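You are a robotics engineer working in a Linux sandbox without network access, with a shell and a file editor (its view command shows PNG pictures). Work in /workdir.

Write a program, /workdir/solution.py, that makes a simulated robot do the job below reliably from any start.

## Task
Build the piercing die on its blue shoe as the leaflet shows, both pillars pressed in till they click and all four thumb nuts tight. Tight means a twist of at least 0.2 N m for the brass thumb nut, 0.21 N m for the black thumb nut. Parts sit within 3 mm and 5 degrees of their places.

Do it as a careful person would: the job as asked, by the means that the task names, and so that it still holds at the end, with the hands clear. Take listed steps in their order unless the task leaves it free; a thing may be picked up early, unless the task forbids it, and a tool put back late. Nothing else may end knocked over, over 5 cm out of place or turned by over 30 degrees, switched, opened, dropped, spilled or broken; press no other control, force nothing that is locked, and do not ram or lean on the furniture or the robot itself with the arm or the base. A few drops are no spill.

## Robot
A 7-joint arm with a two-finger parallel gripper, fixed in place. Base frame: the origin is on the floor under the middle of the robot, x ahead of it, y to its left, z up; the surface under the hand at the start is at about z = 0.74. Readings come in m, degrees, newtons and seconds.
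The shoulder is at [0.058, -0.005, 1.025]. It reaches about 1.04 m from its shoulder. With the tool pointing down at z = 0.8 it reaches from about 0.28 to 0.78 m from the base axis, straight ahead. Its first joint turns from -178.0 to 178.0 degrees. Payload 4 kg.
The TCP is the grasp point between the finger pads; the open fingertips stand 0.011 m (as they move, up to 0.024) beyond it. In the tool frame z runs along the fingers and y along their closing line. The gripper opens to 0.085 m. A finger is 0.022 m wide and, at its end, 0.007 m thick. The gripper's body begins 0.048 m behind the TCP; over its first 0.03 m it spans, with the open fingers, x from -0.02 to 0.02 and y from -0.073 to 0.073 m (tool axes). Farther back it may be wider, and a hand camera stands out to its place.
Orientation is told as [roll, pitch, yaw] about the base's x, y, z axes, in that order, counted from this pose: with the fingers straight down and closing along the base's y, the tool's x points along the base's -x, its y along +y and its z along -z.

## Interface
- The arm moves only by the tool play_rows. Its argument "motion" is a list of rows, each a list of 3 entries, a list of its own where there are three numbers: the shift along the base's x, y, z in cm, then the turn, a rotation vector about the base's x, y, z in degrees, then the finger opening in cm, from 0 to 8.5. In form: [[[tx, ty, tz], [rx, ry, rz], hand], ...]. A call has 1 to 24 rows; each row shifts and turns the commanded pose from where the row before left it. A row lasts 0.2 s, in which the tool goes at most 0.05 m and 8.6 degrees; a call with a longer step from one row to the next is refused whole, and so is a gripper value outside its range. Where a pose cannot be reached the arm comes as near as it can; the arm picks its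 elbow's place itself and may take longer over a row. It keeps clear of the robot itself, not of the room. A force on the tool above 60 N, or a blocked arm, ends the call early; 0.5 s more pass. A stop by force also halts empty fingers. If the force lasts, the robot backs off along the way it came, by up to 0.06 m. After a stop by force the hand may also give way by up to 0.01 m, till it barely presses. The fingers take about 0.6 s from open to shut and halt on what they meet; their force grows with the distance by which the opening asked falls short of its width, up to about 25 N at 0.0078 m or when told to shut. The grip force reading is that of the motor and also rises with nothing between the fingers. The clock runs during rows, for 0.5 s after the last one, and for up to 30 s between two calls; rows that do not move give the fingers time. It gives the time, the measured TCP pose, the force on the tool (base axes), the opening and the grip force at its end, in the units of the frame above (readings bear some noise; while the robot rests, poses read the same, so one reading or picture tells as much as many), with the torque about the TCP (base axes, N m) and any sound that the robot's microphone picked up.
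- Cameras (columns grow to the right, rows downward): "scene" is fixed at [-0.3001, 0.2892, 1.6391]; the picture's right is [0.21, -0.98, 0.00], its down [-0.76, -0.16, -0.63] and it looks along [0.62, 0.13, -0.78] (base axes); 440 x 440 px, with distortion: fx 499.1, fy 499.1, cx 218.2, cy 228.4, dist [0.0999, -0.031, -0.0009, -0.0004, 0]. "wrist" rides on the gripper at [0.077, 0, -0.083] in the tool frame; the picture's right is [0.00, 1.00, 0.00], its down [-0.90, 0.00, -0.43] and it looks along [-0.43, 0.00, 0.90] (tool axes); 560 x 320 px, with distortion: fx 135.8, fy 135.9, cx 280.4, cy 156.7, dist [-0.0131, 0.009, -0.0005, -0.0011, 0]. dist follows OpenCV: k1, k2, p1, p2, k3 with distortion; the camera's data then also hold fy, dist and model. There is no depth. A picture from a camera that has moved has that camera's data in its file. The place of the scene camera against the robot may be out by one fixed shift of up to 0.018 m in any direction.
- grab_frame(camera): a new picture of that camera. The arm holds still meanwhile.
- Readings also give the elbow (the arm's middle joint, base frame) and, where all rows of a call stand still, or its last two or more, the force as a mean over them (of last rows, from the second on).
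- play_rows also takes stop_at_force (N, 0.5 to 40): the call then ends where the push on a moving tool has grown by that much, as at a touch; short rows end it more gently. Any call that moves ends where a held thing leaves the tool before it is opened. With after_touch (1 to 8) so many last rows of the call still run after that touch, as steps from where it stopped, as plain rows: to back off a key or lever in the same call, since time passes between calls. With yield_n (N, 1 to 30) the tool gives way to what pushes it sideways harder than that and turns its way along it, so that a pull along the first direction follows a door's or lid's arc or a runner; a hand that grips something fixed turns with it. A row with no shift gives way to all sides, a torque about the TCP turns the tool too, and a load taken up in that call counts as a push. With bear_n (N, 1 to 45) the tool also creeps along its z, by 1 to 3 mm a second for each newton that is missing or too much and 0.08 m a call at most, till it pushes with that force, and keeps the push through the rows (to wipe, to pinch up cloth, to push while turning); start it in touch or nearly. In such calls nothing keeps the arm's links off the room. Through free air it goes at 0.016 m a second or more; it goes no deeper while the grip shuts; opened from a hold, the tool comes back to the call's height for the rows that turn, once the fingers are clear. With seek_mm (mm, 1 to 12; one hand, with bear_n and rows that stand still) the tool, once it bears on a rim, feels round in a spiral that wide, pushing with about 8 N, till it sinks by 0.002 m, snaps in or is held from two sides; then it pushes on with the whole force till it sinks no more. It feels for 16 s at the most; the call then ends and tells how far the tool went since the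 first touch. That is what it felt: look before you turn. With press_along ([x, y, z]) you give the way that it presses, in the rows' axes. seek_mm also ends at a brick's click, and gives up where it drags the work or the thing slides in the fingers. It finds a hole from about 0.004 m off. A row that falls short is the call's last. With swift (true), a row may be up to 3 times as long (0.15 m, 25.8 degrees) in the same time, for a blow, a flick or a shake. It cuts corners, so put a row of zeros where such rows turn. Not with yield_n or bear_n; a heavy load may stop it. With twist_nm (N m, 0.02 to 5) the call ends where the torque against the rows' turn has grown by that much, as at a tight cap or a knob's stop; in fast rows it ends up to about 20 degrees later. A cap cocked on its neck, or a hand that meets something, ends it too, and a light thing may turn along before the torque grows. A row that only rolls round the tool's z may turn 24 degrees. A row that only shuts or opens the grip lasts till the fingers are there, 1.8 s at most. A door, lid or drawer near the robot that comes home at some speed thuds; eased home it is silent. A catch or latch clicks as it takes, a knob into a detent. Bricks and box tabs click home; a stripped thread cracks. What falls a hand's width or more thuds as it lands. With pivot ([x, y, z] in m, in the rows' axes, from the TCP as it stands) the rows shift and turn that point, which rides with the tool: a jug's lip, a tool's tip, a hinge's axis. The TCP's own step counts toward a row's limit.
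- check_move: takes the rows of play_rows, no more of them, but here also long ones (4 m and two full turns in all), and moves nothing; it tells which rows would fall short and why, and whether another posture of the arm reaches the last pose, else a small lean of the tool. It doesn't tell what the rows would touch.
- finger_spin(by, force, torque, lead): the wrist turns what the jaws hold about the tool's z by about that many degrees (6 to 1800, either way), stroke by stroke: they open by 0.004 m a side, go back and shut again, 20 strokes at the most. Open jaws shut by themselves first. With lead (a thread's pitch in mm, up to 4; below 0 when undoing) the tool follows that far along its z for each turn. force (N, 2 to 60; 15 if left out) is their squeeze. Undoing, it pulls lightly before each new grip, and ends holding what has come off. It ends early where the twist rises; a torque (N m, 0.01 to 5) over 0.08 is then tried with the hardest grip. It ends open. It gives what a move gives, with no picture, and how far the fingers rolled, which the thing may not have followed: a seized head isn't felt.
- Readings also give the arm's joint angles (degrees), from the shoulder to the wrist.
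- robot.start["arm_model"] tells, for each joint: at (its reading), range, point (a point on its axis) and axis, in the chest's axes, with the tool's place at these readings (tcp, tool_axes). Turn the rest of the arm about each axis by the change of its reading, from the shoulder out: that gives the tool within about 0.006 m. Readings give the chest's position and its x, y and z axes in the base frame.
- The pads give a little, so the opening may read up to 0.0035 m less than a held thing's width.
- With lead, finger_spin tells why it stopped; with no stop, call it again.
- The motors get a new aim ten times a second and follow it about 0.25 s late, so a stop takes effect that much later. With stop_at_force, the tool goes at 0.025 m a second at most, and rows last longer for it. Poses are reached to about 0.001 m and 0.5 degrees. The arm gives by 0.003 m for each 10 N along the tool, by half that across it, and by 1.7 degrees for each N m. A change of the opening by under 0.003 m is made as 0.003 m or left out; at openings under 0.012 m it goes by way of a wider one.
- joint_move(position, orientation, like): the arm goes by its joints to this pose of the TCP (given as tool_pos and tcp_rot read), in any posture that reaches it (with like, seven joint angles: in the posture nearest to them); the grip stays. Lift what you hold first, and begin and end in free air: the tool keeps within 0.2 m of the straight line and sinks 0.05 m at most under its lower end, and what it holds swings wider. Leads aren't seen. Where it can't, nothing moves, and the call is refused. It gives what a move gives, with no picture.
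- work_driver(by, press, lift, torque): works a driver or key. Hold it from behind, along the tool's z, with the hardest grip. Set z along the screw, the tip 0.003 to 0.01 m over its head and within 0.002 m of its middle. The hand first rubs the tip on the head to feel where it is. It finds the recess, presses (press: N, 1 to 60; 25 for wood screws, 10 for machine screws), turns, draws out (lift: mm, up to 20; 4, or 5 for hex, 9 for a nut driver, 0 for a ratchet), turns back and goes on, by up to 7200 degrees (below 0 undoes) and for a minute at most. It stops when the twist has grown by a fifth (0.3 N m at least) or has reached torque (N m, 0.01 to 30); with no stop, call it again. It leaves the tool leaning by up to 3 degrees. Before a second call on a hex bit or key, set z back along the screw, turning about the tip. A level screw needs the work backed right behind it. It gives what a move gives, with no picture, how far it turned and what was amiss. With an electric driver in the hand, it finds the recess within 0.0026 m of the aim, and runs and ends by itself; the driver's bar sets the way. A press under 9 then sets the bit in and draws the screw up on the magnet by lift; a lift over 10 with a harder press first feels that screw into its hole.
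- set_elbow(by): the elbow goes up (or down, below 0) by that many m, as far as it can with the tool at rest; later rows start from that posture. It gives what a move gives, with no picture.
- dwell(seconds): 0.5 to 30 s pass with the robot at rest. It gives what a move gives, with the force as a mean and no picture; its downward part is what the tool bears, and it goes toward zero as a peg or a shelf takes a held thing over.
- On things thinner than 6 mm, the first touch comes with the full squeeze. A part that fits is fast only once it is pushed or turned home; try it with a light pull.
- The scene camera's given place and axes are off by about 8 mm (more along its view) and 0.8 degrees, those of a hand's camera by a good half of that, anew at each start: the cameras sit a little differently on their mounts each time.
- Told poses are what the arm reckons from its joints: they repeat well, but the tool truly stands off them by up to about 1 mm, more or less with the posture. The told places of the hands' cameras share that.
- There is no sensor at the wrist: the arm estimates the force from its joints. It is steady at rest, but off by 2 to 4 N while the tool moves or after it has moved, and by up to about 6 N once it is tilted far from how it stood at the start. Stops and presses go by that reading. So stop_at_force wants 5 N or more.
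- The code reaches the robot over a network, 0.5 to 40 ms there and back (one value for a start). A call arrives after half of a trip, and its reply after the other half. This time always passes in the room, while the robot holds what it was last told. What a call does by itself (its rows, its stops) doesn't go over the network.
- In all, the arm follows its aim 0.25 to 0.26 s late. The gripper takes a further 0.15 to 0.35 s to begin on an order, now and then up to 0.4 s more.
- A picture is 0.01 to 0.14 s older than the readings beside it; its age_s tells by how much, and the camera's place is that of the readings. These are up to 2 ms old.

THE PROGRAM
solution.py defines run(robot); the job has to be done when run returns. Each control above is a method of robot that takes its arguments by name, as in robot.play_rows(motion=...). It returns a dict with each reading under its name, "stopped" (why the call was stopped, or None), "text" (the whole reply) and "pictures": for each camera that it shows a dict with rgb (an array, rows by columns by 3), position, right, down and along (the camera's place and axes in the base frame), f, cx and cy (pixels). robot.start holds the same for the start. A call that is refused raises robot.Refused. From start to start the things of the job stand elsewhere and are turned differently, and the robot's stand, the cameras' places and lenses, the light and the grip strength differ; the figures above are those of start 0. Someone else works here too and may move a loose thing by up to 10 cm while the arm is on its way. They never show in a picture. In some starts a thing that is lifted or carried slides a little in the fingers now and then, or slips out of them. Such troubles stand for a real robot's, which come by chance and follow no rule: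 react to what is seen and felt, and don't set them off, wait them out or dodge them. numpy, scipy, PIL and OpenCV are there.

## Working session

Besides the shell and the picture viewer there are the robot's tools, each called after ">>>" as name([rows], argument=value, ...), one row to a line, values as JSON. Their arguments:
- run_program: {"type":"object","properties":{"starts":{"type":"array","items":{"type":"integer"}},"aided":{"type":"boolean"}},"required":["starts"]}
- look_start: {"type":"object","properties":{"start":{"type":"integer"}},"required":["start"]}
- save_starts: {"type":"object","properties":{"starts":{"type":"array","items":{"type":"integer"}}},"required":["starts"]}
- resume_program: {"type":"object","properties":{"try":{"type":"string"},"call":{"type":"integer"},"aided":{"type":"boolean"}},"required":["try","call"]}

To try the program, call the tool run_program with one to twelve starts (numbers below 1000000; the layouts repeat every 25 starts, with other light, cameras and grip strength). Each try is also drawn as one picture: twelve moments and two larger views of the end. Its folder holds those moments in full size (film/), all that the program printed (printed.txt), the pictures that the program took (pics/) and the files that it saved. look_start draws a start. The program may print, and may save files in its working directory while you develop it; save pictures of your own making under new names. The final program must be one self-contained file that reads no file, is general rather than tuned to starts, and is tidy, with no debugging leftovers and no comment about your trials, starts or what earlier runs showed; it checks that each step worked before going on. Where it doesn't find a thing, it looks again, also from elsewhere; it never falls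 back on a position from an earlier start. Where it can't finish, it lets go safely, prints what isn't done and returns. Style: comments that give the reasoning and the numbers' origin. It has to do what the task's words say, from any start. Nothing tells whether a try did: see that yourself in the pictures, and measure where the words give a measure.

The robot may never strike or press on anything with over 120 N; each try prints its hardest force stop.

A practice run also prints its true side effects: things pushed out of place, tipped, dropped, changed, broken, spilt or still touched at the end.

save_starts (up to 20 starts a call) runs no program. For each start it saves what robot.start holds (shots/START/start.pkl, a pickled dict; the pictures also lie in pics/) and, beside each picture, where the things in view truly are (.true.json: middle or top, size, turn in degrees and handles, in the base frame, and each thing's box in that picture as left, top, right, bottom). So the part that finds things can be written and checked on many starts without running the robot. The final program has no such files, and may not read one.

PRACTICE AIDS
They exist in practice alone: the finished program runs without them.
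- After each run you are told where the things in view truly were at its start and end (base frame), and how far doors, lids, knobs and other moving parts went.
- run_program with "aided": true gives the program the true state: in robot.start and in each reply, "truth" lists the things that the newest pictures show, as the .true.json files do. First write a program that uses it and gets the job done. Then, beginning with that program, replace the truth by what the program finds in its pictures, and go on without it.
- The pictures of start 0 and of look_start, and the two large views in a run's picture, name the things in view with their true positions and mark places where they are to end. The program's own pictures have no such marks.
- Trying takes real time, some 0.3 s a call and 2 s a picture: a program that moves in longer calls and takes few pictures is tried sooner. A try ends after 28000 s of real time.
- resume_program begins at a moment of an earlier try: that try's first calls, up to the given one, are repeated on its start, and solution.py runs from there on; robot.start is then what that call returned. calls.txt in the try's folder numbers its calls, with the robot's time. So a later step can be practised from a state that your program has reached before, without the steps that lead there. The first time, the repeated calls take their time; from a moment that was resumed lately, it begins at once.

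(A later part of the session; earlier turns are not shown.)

```bash
cd /workdir; ls -la . dev dev/src runs; wc -l dev/src/*.py
```

```text
.:
total 44
drwxr-xr-x  8 agent agent 4096 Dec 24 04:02 .
drwxr-xr-x 22 root  root  4096 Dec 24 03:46 ..
drwxr-xr-x  4 agent agent 4096 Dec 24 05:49 dev
drwxr-xr-x  2 agent agent 4096 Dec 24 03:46 pics
drwxr-xr-x 28 agent agent 4096 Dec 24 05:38 runs
drwxr-xr-x 42 agent agent 4096 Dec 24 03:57 shots
-rw-r--r--  1 agent agent   98 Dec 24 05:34 solution.py
drwxr-xr-x  3 agent agent 4096 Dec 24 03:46 start0
drwxr-xr-x  2 agent agent 4096 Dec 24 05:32 tmp

dev:
total 92
drwxr-xr-x 4 agent agent 4096 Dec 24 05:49 .
drwxr-xr-x 8 agent agent 4096 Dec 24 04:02 ..
drwxr-xr-x 2 agent agent 4096 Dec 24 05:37 __pycache__
-rw-r--r-- 1 agent agent  246 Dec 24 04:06 cal10.pkl
-rw-r--r-- 1 agent agent 5046 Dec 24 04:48 ex.py
-rw-r--r-- 1 agent agent 2346 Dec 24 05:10 ex2.py
-rw-r--r-- 1 agent agent 2911 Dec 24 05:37 ex3.py
-rw-r--r-- 1 agent agent  520 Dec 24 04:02 geo.py
-rw-r--r-- 1 agent agent 2234 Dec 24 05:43 lib.py
-rw-r--r-- 1 agent agent 3035 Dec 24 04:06 m1.py
-rw-r--r-- 1 agent agent 3529 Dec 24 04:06 meas.py
drwxr-xr-x 2 agent agent 4096 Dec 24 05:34 src
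-rw-r--r-- 1 agent agent  573 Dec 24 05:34 t1.py
-rw-r--r-- 1 agent agent  247 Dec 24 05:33 t2.py
-rw-r--r-- 1 agent agent  397 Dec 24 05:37 t3.py
-rw-r--r-- 1 agent agent  635 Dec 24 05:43 t4.py
-rw-r--r-- 1 agent agent 2467 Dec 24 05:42 t5.py
-rw-r--r-- 1 agent agent  386 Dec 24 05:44 t6.py
-rw-r--r-- 1 agent agent 1508 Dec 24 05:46 t7.py
-rw-r--r-- 1 agent agent 1957 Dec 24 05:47 t8.py
-rw-r--r-- 1 agent agent  805 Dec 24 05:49 t9.py
-rw-r--r-- 1 agent agent  614 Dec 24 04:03 v.py

dev/src:
total 68
drwxr-xr-x 2 agent agent 4096 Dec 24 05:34 .
drwxr-xr-x 4 agent agent 4096 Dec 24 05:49 ..
-rw-r--r-- 1 agent agent 2477 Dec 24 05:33 a_head.py
-rw-r--r-- 1 agent agent 6140 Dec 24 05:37 b_arm.py
-rw-r--r-- 1 agent agent 8878 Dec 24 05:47 c_view.py
-rw-r--r-- 1 agent agent 9129 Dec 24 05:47 d_shapes.py
-rw-r--r-- 1 agent agent 8427 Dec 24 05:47 e_fit.py
-rw-r--r-- 1 agent agent 5453 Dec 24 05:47 f_find.py
-rw-r--r-- 1 agent agent  689 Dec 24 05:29 s_tmp.py

runs:
total 112
drwxr-xr-x 28 agent agent 4096 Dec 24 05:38 .
drwxr-xr-x  8 agent agent 4096 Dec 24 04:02 ..
drwxr-xr-x  3 agent agent 4096 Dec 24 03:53 002_start1
drwxr-xr-x  4 agent agent 4096 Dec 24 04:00 004_start10
drwxr-xr-x  4 agent agent 4096 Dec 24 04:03 005_start10
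drwxr-xr-x  4 agent agent 4096 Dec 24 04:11 006_start10
drwxr-xr-x  4 agent agent 4096 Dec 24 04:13 007_start10
drwxr-xr-x  4 agent agent 4096 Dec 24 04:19 008_start10
drwxr-xr-x  4 agent agent 4096 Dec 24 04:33 009_start10
drwxr-xr-x  4 agent agent 4096 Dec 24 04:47 010_start10
drwxr-xr-x  4 agent agent 4096 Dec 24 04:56 011_start10
drwxr-xr-x  4 agent agent 4096 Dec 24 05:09 012_start10
drwxr-xr-x  4 agent agent 4096 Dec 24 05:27 013_start10
drwxr-xr-x  4 agent agent 4096 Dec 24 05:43 014_start0
drwxr-xr-x  4 agent agent 4096 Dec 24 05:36 014_start2
drwxr-xr-x  4 agent agent 4096 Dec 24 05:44 014_start8
drwxr-xr-x  4 agent agent 4096 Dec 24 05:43 015_start1
drwxr-xr-x  4 agent agent 4096 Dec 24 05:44 015_start10
drwxr-xr-x  4 agent agent 4096 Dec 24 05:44 015_start11
drwxr-xr-x  4 agent agent 4096 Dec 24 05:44 015_start12
drwxr-xr-x  4 agent agent 4096 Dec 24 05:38 015_start13
drwxr-xr-x  4 agent agent 4096 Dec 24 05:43 015_start2
drwxr-xr-x  4 agent agent 4096 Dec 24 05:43 015_start3
drwxr-xr-x  4 agent agent 4096 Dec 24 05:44 015_start30
drwxr-xr-x  4 agent agent 4096 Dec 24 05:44 015_start4
drwxr-xr-x  4 agent agent 4096 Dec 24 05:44 015_start6
drwxr-xr-x  4 agent agent 4096 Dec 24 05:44 015_start7
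drwxr-xr-x  4 agent agent 4096 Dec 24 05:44 015_start9
   97 dev/src/a_head.py
  133 dev/src/b_arm.py
  178 dev/src/c_view.py
  172 dev/src/d_shapes.py
  161 dev/src/e_fit.py
  104 dev/src/f_find.py
   12 dev/src/s_tmp.py
  857 total
```

```bash
cd /workdir/dev; cat src/a_head.py src/b_arm.py
```

```text
"""Builds the piercing die on its blue shoe, in the order of the leaflet."""
import functools

import cv2
import numpy as np
from scipy import ndimage
from scipy.optimize import least_squares
from scipy.spatial.transform import Rotation

MM = 0.001
UP = np.array([0.0, 0.0, 1.0])
TOOL_DOWN = np.diag([-1.0, 1.0, -1.0])  # the tool's axes at roll = pitch = yaw = 0


class Trouble(Exception):
    """A step did not work out; the text says why."""


def unit(v):
    v = np.asarray(v, float)
    return v / np.maximum(np.linalg.norm(v, axis=-1, keepdims=True), 1e-12)


def wrap(degrees):
    return (degrees + 180.0) % 360.0 - 180.0


def turn(axis, degrees):
    return Rotation.from_rotvec(unit(axis) * np.radians(degrees)).as_matrix()


def heading(v):
    return np.degrees(np.arctan2(v[1], v[0]))


def bearing(degrees):
    return np.array([np.cos(np.radians(degrees)), np.sin(np.radians(degrees)), 0.0])


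def angle_between(a, b):
    return np.degrees(np.arccos(np.clip(unit(a) @ unit(b), -1, 1)))


def swing(a, b):
    """The smallest rotation that takes direction a to direction b."""
    axis = np.cross(a, b)
    if np.linalg.norm(axis) < 1e-9:
        axis = np.cross(a, [0.6, 0.8, 0.0])
    return turn(axis, angle_between(a, b))


class Pose:
    """A rigid placement: rotation R, then shift p."""

    def __init__(self, p=(0, 0, 0), R=np.eye(3)):
        self.p, self.R = np.array(p, float), np.array(R, float)

    def __call__(self, points):
        return np.asarray(points, float) @ self.R.T + self.p

    def __matmul__(self, other):
        return Pose(self(other.p), self.R @ other.R)

    def inv(self):
        return Pose(-self.R.T @ self.p, self.R.T)

    def shifted(self, by):
        return Pose(self.p + by, self.R)

    def raised(self, by):
        return self.shifted(UP * by)

    def at_height(self, z):
        return self.raised(z - self.p[2])

    def nudged(self, step):
        """Shifted by step[:3] and turned by the rotation vector step[3:], both in its own axes."""
        return self @ Pose(step[:3], Rotation.from_rotvec(step[3:]).as_matrix())

    def angle_to(self, other):
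        return np.degrees(Rotation.from_matrix(other.R @ self.R.T).magnitude())

    @property
    def axis(self):
        return self.R[:, 2]

    @property
    def yaw(self):
        return heading(self.R[:, 0])

    @property
    def tilt(self):
        return angle_between(self.axis, UP)


def level(p, yaw=0.0):
    return Pose(p, turn(UP, yaw))
# ---------------------------------------------------------------------------------------------
# The arm
# ---------------------------------------------------------------------------------------------

CAMERA_AT = np.array([0.077, 0.0, -0.083])  # in the tool frame
SHOULDER = np.array([0.058, -0.005, 1.025])
FULL_OPEN = 0.085
WRIST_RANGE = 140.0  # the last joint has +-175 degrees; the elbow's swing uses up to 30 of them


def fingertip(width):
    """How far the fingertips stand beyond the TCP. They ride on a 57 mm link, which gives the
    11 mm (open) to 24 mm (nearly shut) of the data sheet."""
    return np.sqrt(0.0572 ** 2 - (width / 2 - 0.005) ** 2) - 0.0326


def tool_pose(p, yaw, pitch=0.0):
    """Fingers down. A positive pitch swings the fingertips towards the camera's side."""
    return Pose(p, turn(UP, yaw) @ turn([0, 1, 0], pitch) @ TOOL_DOWN)


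def tool_yaw(pose):
    """The yaw of a tool whose closing line is about level."""
    return heading(pose.R[:, 1]) - 90.0


def wrist_of(pose):
    """From the shoulder to the middle of the wrist, which lies 0.31 m behind the TCP."""
    return pose.p - 0.31 * pose.axis - SHOULDER


def wrist_angle(pose):
    """About what the last joint reads in this pose: 0 with the camera facing away from the base."""
    return wrap(tool_yaw(pose) - heading(wrist_of(pose)) - 180.0)


def in_reach(pose, spare=0.0):
    """By the arm's model the wrist can be 0.245 to 0.735 m from the shoulder."""
    wrist = wrist_of(pose)
    return (0.255 + spare < np.linalg.norm(wrist) < 0.725 - spare and np.hypot(*wrist[:2]) > 0.13
            and abs(wrist_angle(pose)) < WRIST_RANGE)


def line(start, end, step, spin=None):
    """Poses from start to end, at most step and 8 degrees apart. The yaw changes by spin (the
    short way if None)."""
    if spin is None:
        spin = wrap(tool_yaw(end) - tool_yaw(start))
    rest = Rotation.from_matrix(start.R.T @ turn(UP, -spin) @ end.R).as_rotvec()
    count = int(np.ceil(max(np.linalg.norm(end.p - start.p) / step,
                            (abs(spin) + np.degrees(np.linalg.norm(rest))) / 8.0, 1e-3) - 1e-6))
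    return [Pose(start.p + (end.p - start.p) * t,
                 turn(UP, spin * t) @ start.R @ Rotation.from_rotvec(rest * t).as_matrix())
            for t in np.arange(1, count + 1) / count]


def sweep(start, end, step=0.04):
    """Like line, but on an arc round the base, and without crossing the last joint's stop."""
    arc = wrap(heading(wrist_of(end)) - heading(wrist_of(start)))
    spin = arc + wrist_angle(end) - wrist_angle(start)
    a, b = start.p - SHOULDER, turn(UP, -arc) @ (end.p - SHOULDER)
    length = np.linalg.norm(b - a) + np.radians(abs(arc)) * max(np.hypot(*a[:2]), np.hypot(*b[:2]))
    poses = line(start, end, step * max(np.linalg.norm(end.p - start.p), 1e-6) / max(length, 1e-6), spin)
    shares = np.arange(1, len(poses) + 1) / len(poses)
    return [Pose(SHOULDER + turn(UP, arc * t) @ (a + (b - a) * t), pose.R) for t, pose in zip(shares, poses)]


class Arm:
    """Moves to absolute poses by way of the relative rows, and keeps track of the commanded pose."""

    def __init__(self, robot):
        self.robot = robot
        self.opening = FULL_OPEN
        self._take(robot.start, 1.0)

    def _take(self, reply, trust, aim=None):
        """Notes a reply. The joints stick and slip by 0.5 mm round the commanded pose, so after a
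        plain move the reading only gets a share (trust) in the estimate of that pose."""
        self.reply = reply
        rotation = Rotation.from_euler("xyz", reply["tcp_rot"], degrees=True).as_matrix()
        self.pose = Pose(reply["tool_pos"], rotation @ TOOL_DOWN)
        self.width = reply["width"]
        self.force = np.array(reply.get("mean force", reply["wrist_force"]), float)
        self.stopped = reply["stopped"]
        self.heard = str(reply.get("heard", ""))
        if aim is None or self.stopped or np.linalg.norm(aim.p - self.pose.p) > 4 * MM:
            self.aim = self.pose
        else:
            lag = Rotation.from_matrix(self.pose.R @ aim.R.T).as_rotvec()
            self.aim = Pose(aim.p + trust * (self.pose.p - aim.p),
                            Rotation.from_rotvec(trust * lag).as_matrix() @ aim.R)

    def _rows(self, poses):
        rows, last = [], self.aim
        for pose in poses:
            spin = np.degrees(Rotation.from_matrix(pose.R @ last.R.T).as_rotvec())
            rows.append([((pose.p - last.p) * 100).tolist(), spin.tolist(), self.opening * 100])
            last = pose
        return rows

    def play(self, poses, trust=0.35, **options):
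        """Runs through the poses, a row each. True if it got to their end."""
        for first in range(0, len(poses), 24):
            part = poses[first:first + 24]
            self._take(self.robot.play_rows(motion=self._rows(part), **options), trust, part[-1])
            if self.stopped or np.linalg.norm(part[-1].p - self.pose.p) > 8 * MM:
                return False
        return True

    def move(self, end, step=0.04, **options):
        """A straight move. True if it ran to its end."""
        return self.play(line(self.aim, end, step), **options)

    def feel(self, shift, force=6.0, step=2 * MM):
        """Moves by shift till the push has grown by force. True if it met something."""
        self.move(self.aim.shifted(np.asarray(shift, float)), step, trust=0.2, stop_at_force=force)
        return bool(self.stopped)

    def seek(self, reach_mm, force):
        """Bears down and feels round for a hole."""
        self._take(self.robot.play_rows(motion=self._rows([self.aim] * 3), bear_n=force, seek_mm=reach_mm,
                                        press_along=[0, 0, -1]), 1.0)

    def grip(self, opening):
        self.opening = float(np.clip(opening, 0.0, FULL_OPEN))
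        self.play([self.aim], trust=0.0)

    def spin_nut(self, degrees, torque, pitch_mm):
        self._take(self.robot.finger_spin(by=degrees, force=15, torque=torque, lead=pitch_mm), 1.0)
        self.opening = self.width

    def rest(self, seconds=0.5):
        self._take(self.robot.dwell(seconds=seconds), 0.0, self.aim)
```

```bash
cd /workdir/dev; cat src/c_view.py src/d_shapes.py
```

```text
# ---------------------------------------------------------------------------------------------
# Pictures
# ---------------------------------------------------------------------------------------------


def box_corners(x, y, z):
    return np.array([[a, b, c] for a in x for b in y for c in z], float)


def finger_boxes(width):
    """Boxes (x, y and z range, tool frame) round one finger and its links, from the data sheet
    and the hand camera's own view of them."""
    inner, tip = width / 2, fingertip(width)
    return [((-0.011, 0.011), (inner, inner + 0.0075), (tip - 0.019, tip)),
            ((-0.011, 0.011), (inner, inner + 0.014), (tip - 0.042, tip - 0.019)),
            ((-0.0195, 0.0195), (inner + 0.001, inner + 0.014), (-0.05, tip - 0.038)),
            ((-0.0135, 0.0135), (inner + 0.014, inner + 0.031), (tip - 0.058, tip - 0.043)),
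            ((-0.008, 0.008), (inner + 0.014, min(inner + 0.05, 0.073)), (-0.05, tip - 0.056)),
            ((-0.02, 0.02), (0.0, 0.063 + 0.12 * width), (-0.095, -0.05))]


class View:
    """One picture with its camera. `mount` corrects the told data of the hand camera: its place
    (3), its turn (3), its focal length and the middle of its picture (2)."""

    def __init__(self, picture, tool=None, width=FULL_OPEN, mount=np.zeros(9)):
        self.rgb = np.array(picture["rgb"][..., :3], np.float32)
        u, _, vt = np.linalg.svd(np.array([picture["right"], picture["down"], picture["along"]], float).T)
        self.told = Pose(picture["position"], u @ vt)
        self.lens = np.array([picture["f"], picture.get("fy", picture["f"]), picture["cx"], picture["cy"]], float)
        self.dist = np.array(picture.get("dist", np.zeros(5)), float)
        self.tool, self.width, self.layers = tool, width, {}
        self.size = np.array(self.rgb.shape[1::-1])
        self.remount(mount)

    def remount(self, mount):
        self.mount, self.camera = mount, self.told.nudged(mount[:6])
        self.focal, self.centre = self.lens[:2] + mount[6], self.lens[2:] + mount[7:]
        self.__dict__.pop("free", None)
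        return self

    def free(self):
        """1 where the gripper hides nothing."""
        free = np.zeros(self.rgb.shape[:2], np.uint8)
        free[2:-2, 2:-2] = 1
        if self.tool is not None:
            for x, y, z in finger_boxes(self.width):
                for side in (1, -1):
                    corners = self.project(self.tool(box_corners(x, side * np.array(y), z)))
                    cv2.fillConvexPoly(free, cv2.convexHull(np.clip(corners, -2e3, 2e3).round().astype(np.int32)), 0)
            free[int(self.centre[1] + 0.68 * self.focal[1]):] = 0
        return cv2.erode(free, np.ones((3, 3), np.uint8))

    def project(self, points):
        q = (np.asarray(points, float) - self.camera.p) @ self.camera.R
        x, y = np.moveaxis(q[..., :2] / np.maximum(q[..., 2:], 1e-3), -1, 0)
        k1, k2, p1, p2 = self.dist[:4]
        # The lens polynomial folds back far outside the picture, so it is held there.
        r2 = np.minimum(x * x + y * y, 1.2 * np.sum((self.size / 2 / self.focal) ** 2))
        gain = 1 + k1 * r2 + k2 * r2 * r2 + np.clip(2 * (p1 * y + p2 * x), -0.1, 0.1)
        return np.stack([x * gain + p2 * r2, y * gain + p1 * r2], -1) * self.focal + self.centre

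    def rays(self, pixels):
        matrix = np.array([[self.focal[0], 0, self.centre[0]], [0, self.focal[1], self.centre[1]], [0, 0, 1]])
        xy = cv2.undistortPoints(np.asarray(pixels, float).reshape(-1, 1, 2), matrix, self.dist)[:, 0]
        return unit(np.c_[xy, np.ones(len(xy))] @ self.camera.R.T)

    def onto(self, pixels, z):
        """Where the pixels' rays meet the level plane at z."""
        rays = self.rays(pixels)
        return self.camera.p + rays * ((z - self.camera.p[2]) / np.minimum(rays[:, 2:], -1e-3))

    def sample(self, pixels, image=None, how=cv2.INTER_LINEAR):
        """The image's values at the pixels (the picture's own by default)."""
        image = self.rgb if image is None else image
        grid = np.clip(pixels, -1e4, 1e4).astype(np.float32)
        count = grid.size // 2
        # remap wants a map of fewer than 32767 rows and columns.
        rows = np.resize(grid, (count // 1024 + 1, 1024, 2))
        values = cv2.remap(image, rows, None, how).reshape((-1,) + image.shape[2:])
        return values[:count].reshape(grid.shape[:-1] + image.shape[2:])

    def slopes(self):
        """The colour structure tensor (xx, xy, yy), relative to the brightness around."""
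        smooth = cv2.GaussianBlur(self.rgb, (0, 0), 0.6)
        scale = 8 * (cv2.GaussianBlur(self.rgb.mean(2), (0, 0), 2)[..., None] + 25)
        dx, dy = cv2.Sobel(smooth, -1, 1, 0) / scale, cv2.Sobel(smooth, -1, 0, 1) / scale
        return np.dstack([(dx * dx).sum(2), (dx * dy).sum(2), (dy * dy).sum(2)])

    def tint(self):
        """log(red / green) and log(green / blue): the same in light and shade."""
        logs = np.log(cv2.GaussianBlur(self.rgb, (0, 0), 0.7) + 8)
        return logs[..., :2] - logs[..., 1:]

    def colours(self, wood):
        """Tells the materials apart by their tint against that of the board, which takes out the
        camera's colour cast. The two logs differ from the board's by about: table -0.06 -0.11,
        rack 0.07 0.03, steel -0.18 -0.3, black -0.21 -0.39, blue -0.4 -0.57, brass 0 0.3, red 0.7 -0.2."""
        red, yellow = np.moveaxis(self.tint - wood, -1, 0)
        pale = -(red + yellow)
        blue = ramp(pale, 0.72, 0.85)
        self.layers = {"red": ramp(red, 0.25, 0.45), "brass": ramp(yellow - 0.5 * red, 0.08, 0.22), "blue": blue,
                       "grey": ramp(pale, 0.28, 0.4) * (1 - blue), "board": ramp(-pale, -0.12, -0.06),
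                       "rack": ramp(red, 0.02, 0.06) * ramp(-red, -0.3, -0.2)}
        return self

    def sees(self, pixels):
        return self.sample(pixels, self.free, cv2.INTER_NEAREST) > 0

    def pixel_size(self, point):
        return np.linalg.norm(point - self.camera.p) / self.focal[0]


class Grid:
    """A level map: cell (row, column) lies at frame([column, row] * cell - half)."""

    def __init__(self, frame, half, cell):
        self.frame, self.cell = frame, cell
        self.half = np.round(np.array(half) / cell) * cell
        x, y = (np.arange(-h, h + cell / 2, cell) for h in self.half)
        self.local = np.stack(np.meshgrid(x, y), -1)

    def points(self, z):
        points = self.local @ self.frame.R[:, :2].T + self.frame.p
        points[..., 2] = z
        return points

    def at(self, column_row, z):
        return self.frame(np.r_[np.array(column_row) * self.cell - self.half, 0.0]) * [1, 1, 0] + z * UP

    def warp(self, view, image, z):
        """The image as if it were painted on the level plane at z, and where that is in view."""
        pixels = view.project(self.points(z))
        return view.sample(pixels, image), view.sees(pixels)

    def fuse(self, views, images, z):
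        """One map from several views; each place comes from those that see it most from above."""
        total, weights = 0.0, 1e-20
        for view, image in zip(views, images):
            values, seen = self.warp(view, image, z)
            weight = seen * unit(view.camera.p - self.points(z))[..., 2] ** 16
            total, weights = total + values * weight, weights + weight
        return (total / weights).astype(np.float32)


def ramp(value, low, high):
    return np.clip((value - low) / (high - low), 0, 1).astype(np.float32)


def blueness(rgb):
    """Above 0 on blue paint, about -0.05 on steel and -0.25 on wood, whatever the brightness."""
    return (rgb[..., 2] - rgb[..., 0]) / (rgb.sum(-1) + 20)


def best_matches(grid, z, layer, paint, reach, yaws, count=1):
    """Slides a pattern over a map. paint(x, y) gives its weights in the thing's own axes, out to
    reach. Returns the poses and scores of the best matches that lie apart from each other."""
    steps = np.arange(-int(reach / grid.cell), int(reach / grid.cell) + 1) * grid.cell
    u, v = np.meshgrid(steps, steps)
    scores = np.array([cv2.filter2D(layer, -1, paint(c * u + s * v, c * v - s * u).astype(np.float32),
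                                    borderType=cv2.BORDER_CONSTANT) for c, s, _ in map(bearing, yaws)])
    best, matches = scores.max(0), []
    for _ in range(count):
        _, score, _, cell = cv2.minMaxLoc(best)
        matches.append((level(grid.at(cell, z), grid.frame.yaw + yaws[scores[:, cell[1], cell[0]].argmax()]), score))
        cv2.circle(best, cell, int(np.clip(0.5 * reach, 0.012, 0.03) / grid.cell), -1.0, -1)
    return matches


def mean_over(mask):
    return mask / max(mask.sum(), 1)


def inside(x, y, length, width, margin=0.0):
    return (np.abs(x) < length / 2 + margin) & (np.abs(y) < width / 2 + margin)
# ---------------------------------------------------------------------------------------------
# Shapes. Sizes are in mm, measured on the parts with the hand camera and the gripper.
# ---------------------------------------------------------------------------------------------


def box(length, width, low, high, x=0.0, y=0.0):
    return np.array([x, y, length / 2, width / 2, 0.0, low, high]) * MM


def rod(radius, low, high, x=0.0, y=0.0):
    return np.array([x, y, 0.0, 0.0, radius, low, high]) * MM


def bores(radius, z, places):
    return [rod(radius, z, z, x, y) for x, y in places]


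def row(*xs):
    return [(x, 0.0) for x in xs]


def ring_points(solid, z, spacing):
    """Points round a box or rod at height z, and the direction of its outline there."""
    x, y, hx, hy, radius = solid[:5]
    if radius:
        count = max(12, int(2 * np.pi * radius / spacing))
        a = np.arange(count) * 2 * np.pi / count
        return (np.c_[x + radius * np.cos(a), y + radius * np.sin(a), 0 * a + z],
                np.c_[-np.sin(a), np.cos(a), 0 * a])
    corners = np.array([[x - hx, y - hy, z], [x + hx, y - hy, z], [x + hx, y + hy, z], [x - hx, y + hy, z]])
    sides = [line_points(corners[i - 1], corners[i], spacing) for i in range(4)]
    return tuple(np.vstack(part) for part in zip(*sides))


def line_points(a, b, spacing):
    count = max(1, int(round(np.linalg.norm(b - a) / spacing)))
    return a + ((np.arange(count) + 0.5) / count)[:, None] * (b - a), np.tile(unit(b - a), (count, 1))


def skin_points(solid, spacing):
    """Points all over the surface of a box or rod."""
    x, y, hx, hy, radius, low, high = solid
    if not radius:
        ranges = (x - hx, x + hx), (y - hy, y + hy), (low, high)
        axes = [np.linspace(a, b, int(np.ceil((b - a) / spacing)) + 1) for a, b in ranges]
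        points = np.stack(np.meshgrid(*axes), -1).reshape(-1, 3)
        return points[np.any((points == points.min(0)) | (points == points.max(0)), 1)]
    heights = np.linspace(low, high, int(np.ceil((high - low) / spacing)) + 1)
    walls = [ring_points(solid, z, spacing)[0] for z in heights]
    ends = [ring_points(np.r_[x, y, 0, 0, r], z, spacing)[0]
            for r in np.arange(radius - spacing, 0, -spacing) for z in (low, high)]
    return np.vstack(walls + ends)


class Shape:
    """Upright boxes and rods in a thing's own axes, with the rims of its holes."""

    def __init__(self, name, colour, solids, rims=(), spacing=3.0):
        self.name, self.colour = name, colour
        self.solids, self.spacing = np.array(solids), spacing * MM
        self.round = bool(self.solids[:, 4].all())
        reach = self.solids[:, 2:4] + self.solids[:, 4:5]
        self.low = np.r_[(self.solids[:, :2] - reach).min(0), self.solids[:, 5].min()]
        self.high = np.r_[(self.solids[:, :2] + reach).max(0), self.solids[:, 6].max()]
        self.middle = (self.low + self.high) / 2
        self.size = self.high - self.low
        self.radius = np.linalg.norm(self.size) / 2
        lines = [ring_points(s, z, self.spacing) for s in self.solids for z in s[5:]]
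        lines += [ring_points(rim, rim[5], min(self.spacing, 3 * MM)) for rim in rims]
        for x, y, hx, hy, _, low, high in self.solids[self.solids[:, 4] == 0]:
            lines += [line_points(corner + low * UP, corner + high * UP, self.spacing)
                      for corner in box_corners((x - hx, x + hx), (y - hy, y + hy), (0,))]
        self.points, self.tangents = (np.vstack(part) for part in zip(*lines))

    def skin(self):
        return np.vstack([skin_points(solid, 5 * MM) for solid in self.solids])

    def corners(self):
        """The points that it can rest on."""
        return np.vstack([ring_points(solid, z, 4 * MM)[0] for solid in self.solids for z in solid[5:]])

    def distance(self, points):
        """From the points (own axes) to the surface; below 0 inside."""
        nearest = np.inf
        for x, y, hx, hy, radius, low, high in self.solids:
            u, v = np.abs(points[..., 0] - x) - hx, np.abs(points[..., 1] - y) - hy
            side = np.hypot(np.maximum(u, 0), np.maximum(v, 0)) + np.minimum(np.maximum(u, v), 0) - radius
            end = np.maximum(low - points[..., 2], points[..., 2] - high)
            nearest = np.minimum(nearest, np.hypot(np.maximum(side, 0), np.maximum(end, 0))
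                                 + np.minimum(np.maximum(side, end), 0))
        return nearest

    def blocks(self, eye, points, grow=-0.15 * MM):
        """Whether the shape is in the way from the eye to each point (own axes). It is shrunk a
        little so that it does not hide its own edges."""
        ray = points - eye
        ray = np.where(np.abs(ray) < 1e-9, 1e-9, ray)
        hit = np.zeros(ray.shape[:-1], bool)
        for x, y, hx, hy, radius, low, high in self.solids:
            half = np.array([hx + radius, hy + radius, (high - low) / 2]) + grow
            start = eye - [x, y, (low + high) / 2]
            a, b = (-half - start) / ray, (half - start) / ray
            enter, leave = np.minimum(a, b).max(-1), np.maximum(a, b).min(-1)
            if radius:
                squared = np.sum(ray[..., :2] ** 2, -1)
                closest = -np.sum(start[..., :2] * ray[..., :2], -1) / squared
                chord = closest ** 2 - (np.sum(start[..., :2] ** 2, -1) - half[0] ** 2) / squared
                chord = np.where(chord > 0, np.sqrt(np.abs(chord)), -1.0)
                enter, leave = np.maximum(enter, closest - chord), np.minimum(leave, closest + chord)
            hit |= np.maximum(enter, 0) < np.minimum(leave, 1)
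        return hit

    def outline(self, eyes):
        """Edge points and their directions as seen from each of the eyes (own axes, shape (n, 3)):
        the fixed edges and the flanks of the rods. Also tells which of them are in sight."""
        points = [np.broadcast_to(self.points, (len(eyes),) + self.points.shape)]
        for x, y, _, _, radius, low, high in self.solids[self.solids[:, 4] > 0]:
            towards = eyes[:, :2] - [x, y]
            spread = np.arccos(np.minimum(radius / np.linalg.norm(towards, axis=1), 1))
            heights = line_points(low * UP, high * UP, self.spacing)[0]
            for side in (1, -1):
                a = np.arctan2(towards[:, 1], towards[:, 0]) + side * spread
                points.append(np.c_[x + radius * np.cos(a), y + radius * np.sin(a), 0 * a][:, None] + heights)
        points = np.concatenate(points, 1)
        tangents = np.vstack([self.tangents, np.tile(UP, (points.shape[1] - len(self.tangents), 1))])
        return points, tangents, ~self.blocks(eyes[:, None], points)


class Thing:
    def __init__(self, shape, pose):
        self.shape, self.pose = shape, pose

    @property
    def middle(self):
        return self.pose(self.shape.middle)

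    def distance(self, points):
        return self.shape.distance((points - self.pose.p) @ self.pose.R)

    def hides(self, eye, points, grow=0.0):
        own = self.pose.inv()
        return self.shape.blocks(own(eye), own(points), grow)


# The shoe's frame is on its top face: x along it, y towards the stop pin, away from the stripe.
SHOE = Shape("shoe", "blue", [box(250, 110, -22, 0), box(229, 6.4, 0, 1, y=-48.4),
                              rod(3.9, 0, 39, -50), rod(3.9, 0, 39, 50)],
             bores(9.1, 0, row(-100, 100)) + bores(2.6, 0, [(0, 32)]), spacing=6)
BOARD = Shape("board", None, [box(790, 360, -12, 0)], spacing=15)
TABLE = Shape("table", None, [box(3000, 3000, -50, 0)], spacing=500)
RACK = Shape("rack", "rack", [box(194, 130, -30, 0)], spacing=6)

# A part's frame is on the face that it will sit on, with z up.
PIN = Shape("stop pin", "grey", [rod(7, 0, 22), rod(2.5, -16, 0)])
BLOCK = Shape("die block", "grey", [box(128, 44, 0, 16)],
              bores(3.7, 16, row(-50, 50)) + bores(7.7, 16, row(-26, 0, 26)), spacing=5)
BUTTON = Shape("die button", "brass", [rod(7.8, 0, 16)], bores(3.2, 16, row(0)) + bores(3.2, 0, row(0)))
STRIPPER = Shape("stripper plate", "grey", [box(128, 36, 0, 13)],
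                 bores(3.7, 13, row(-50, 50)) + bores(3.2, 13, row(-26, 0, 26)), spacing=5)
BRASS_NUT = Shape("brass thumb nut", "brass", [rod(12.8, 5, 14), rod(8, 0, 5)],
                  bores(3.5, 14, row(0)) + bores(3.5, 0, row(0)))
PILLAR = Shape("guide pillar", "grey", [rod(9.2, 5, 105), rod(15, 0, 5), rod(9, -18, 0)], spacing=4)
SPRING = Shape("die spring", "red", [rod(15.5, 0, 55)], bores(10.2, 55, row(0)) + bores(10.2, 0, row(0)), spacing=4)
HOLDER = Shape("punch holder", "blue", [box(240, 46, 0, 18), rod(3.9, 18, 46, -50), rod(3.9, 18, 46, 50)],
               bores(9.4, 18, row(-100, 100)) + bores(2.7, 18, row(-26, 0, 26)), spacing=6)
PUNCH = Shape("piercing punch", "grey", [rod(6.5, 0, 9), rod(2.5, -57, 0)])
SHANK = Shape("shank plate", "grey", [box(128, 36, 0, 20.5), rod(12, 20.5, 55)],
              bores(3.7, 20.5, row(-50, 50)), spacing=5)
BLACK_NUT = Shape("black thumb nut", "grey", [rod(14.8, 5, 14), rod(9, 0, 5)],
                  bores(3.5, 14, row(0)) + bores(3.5, 0, row(0)))
```

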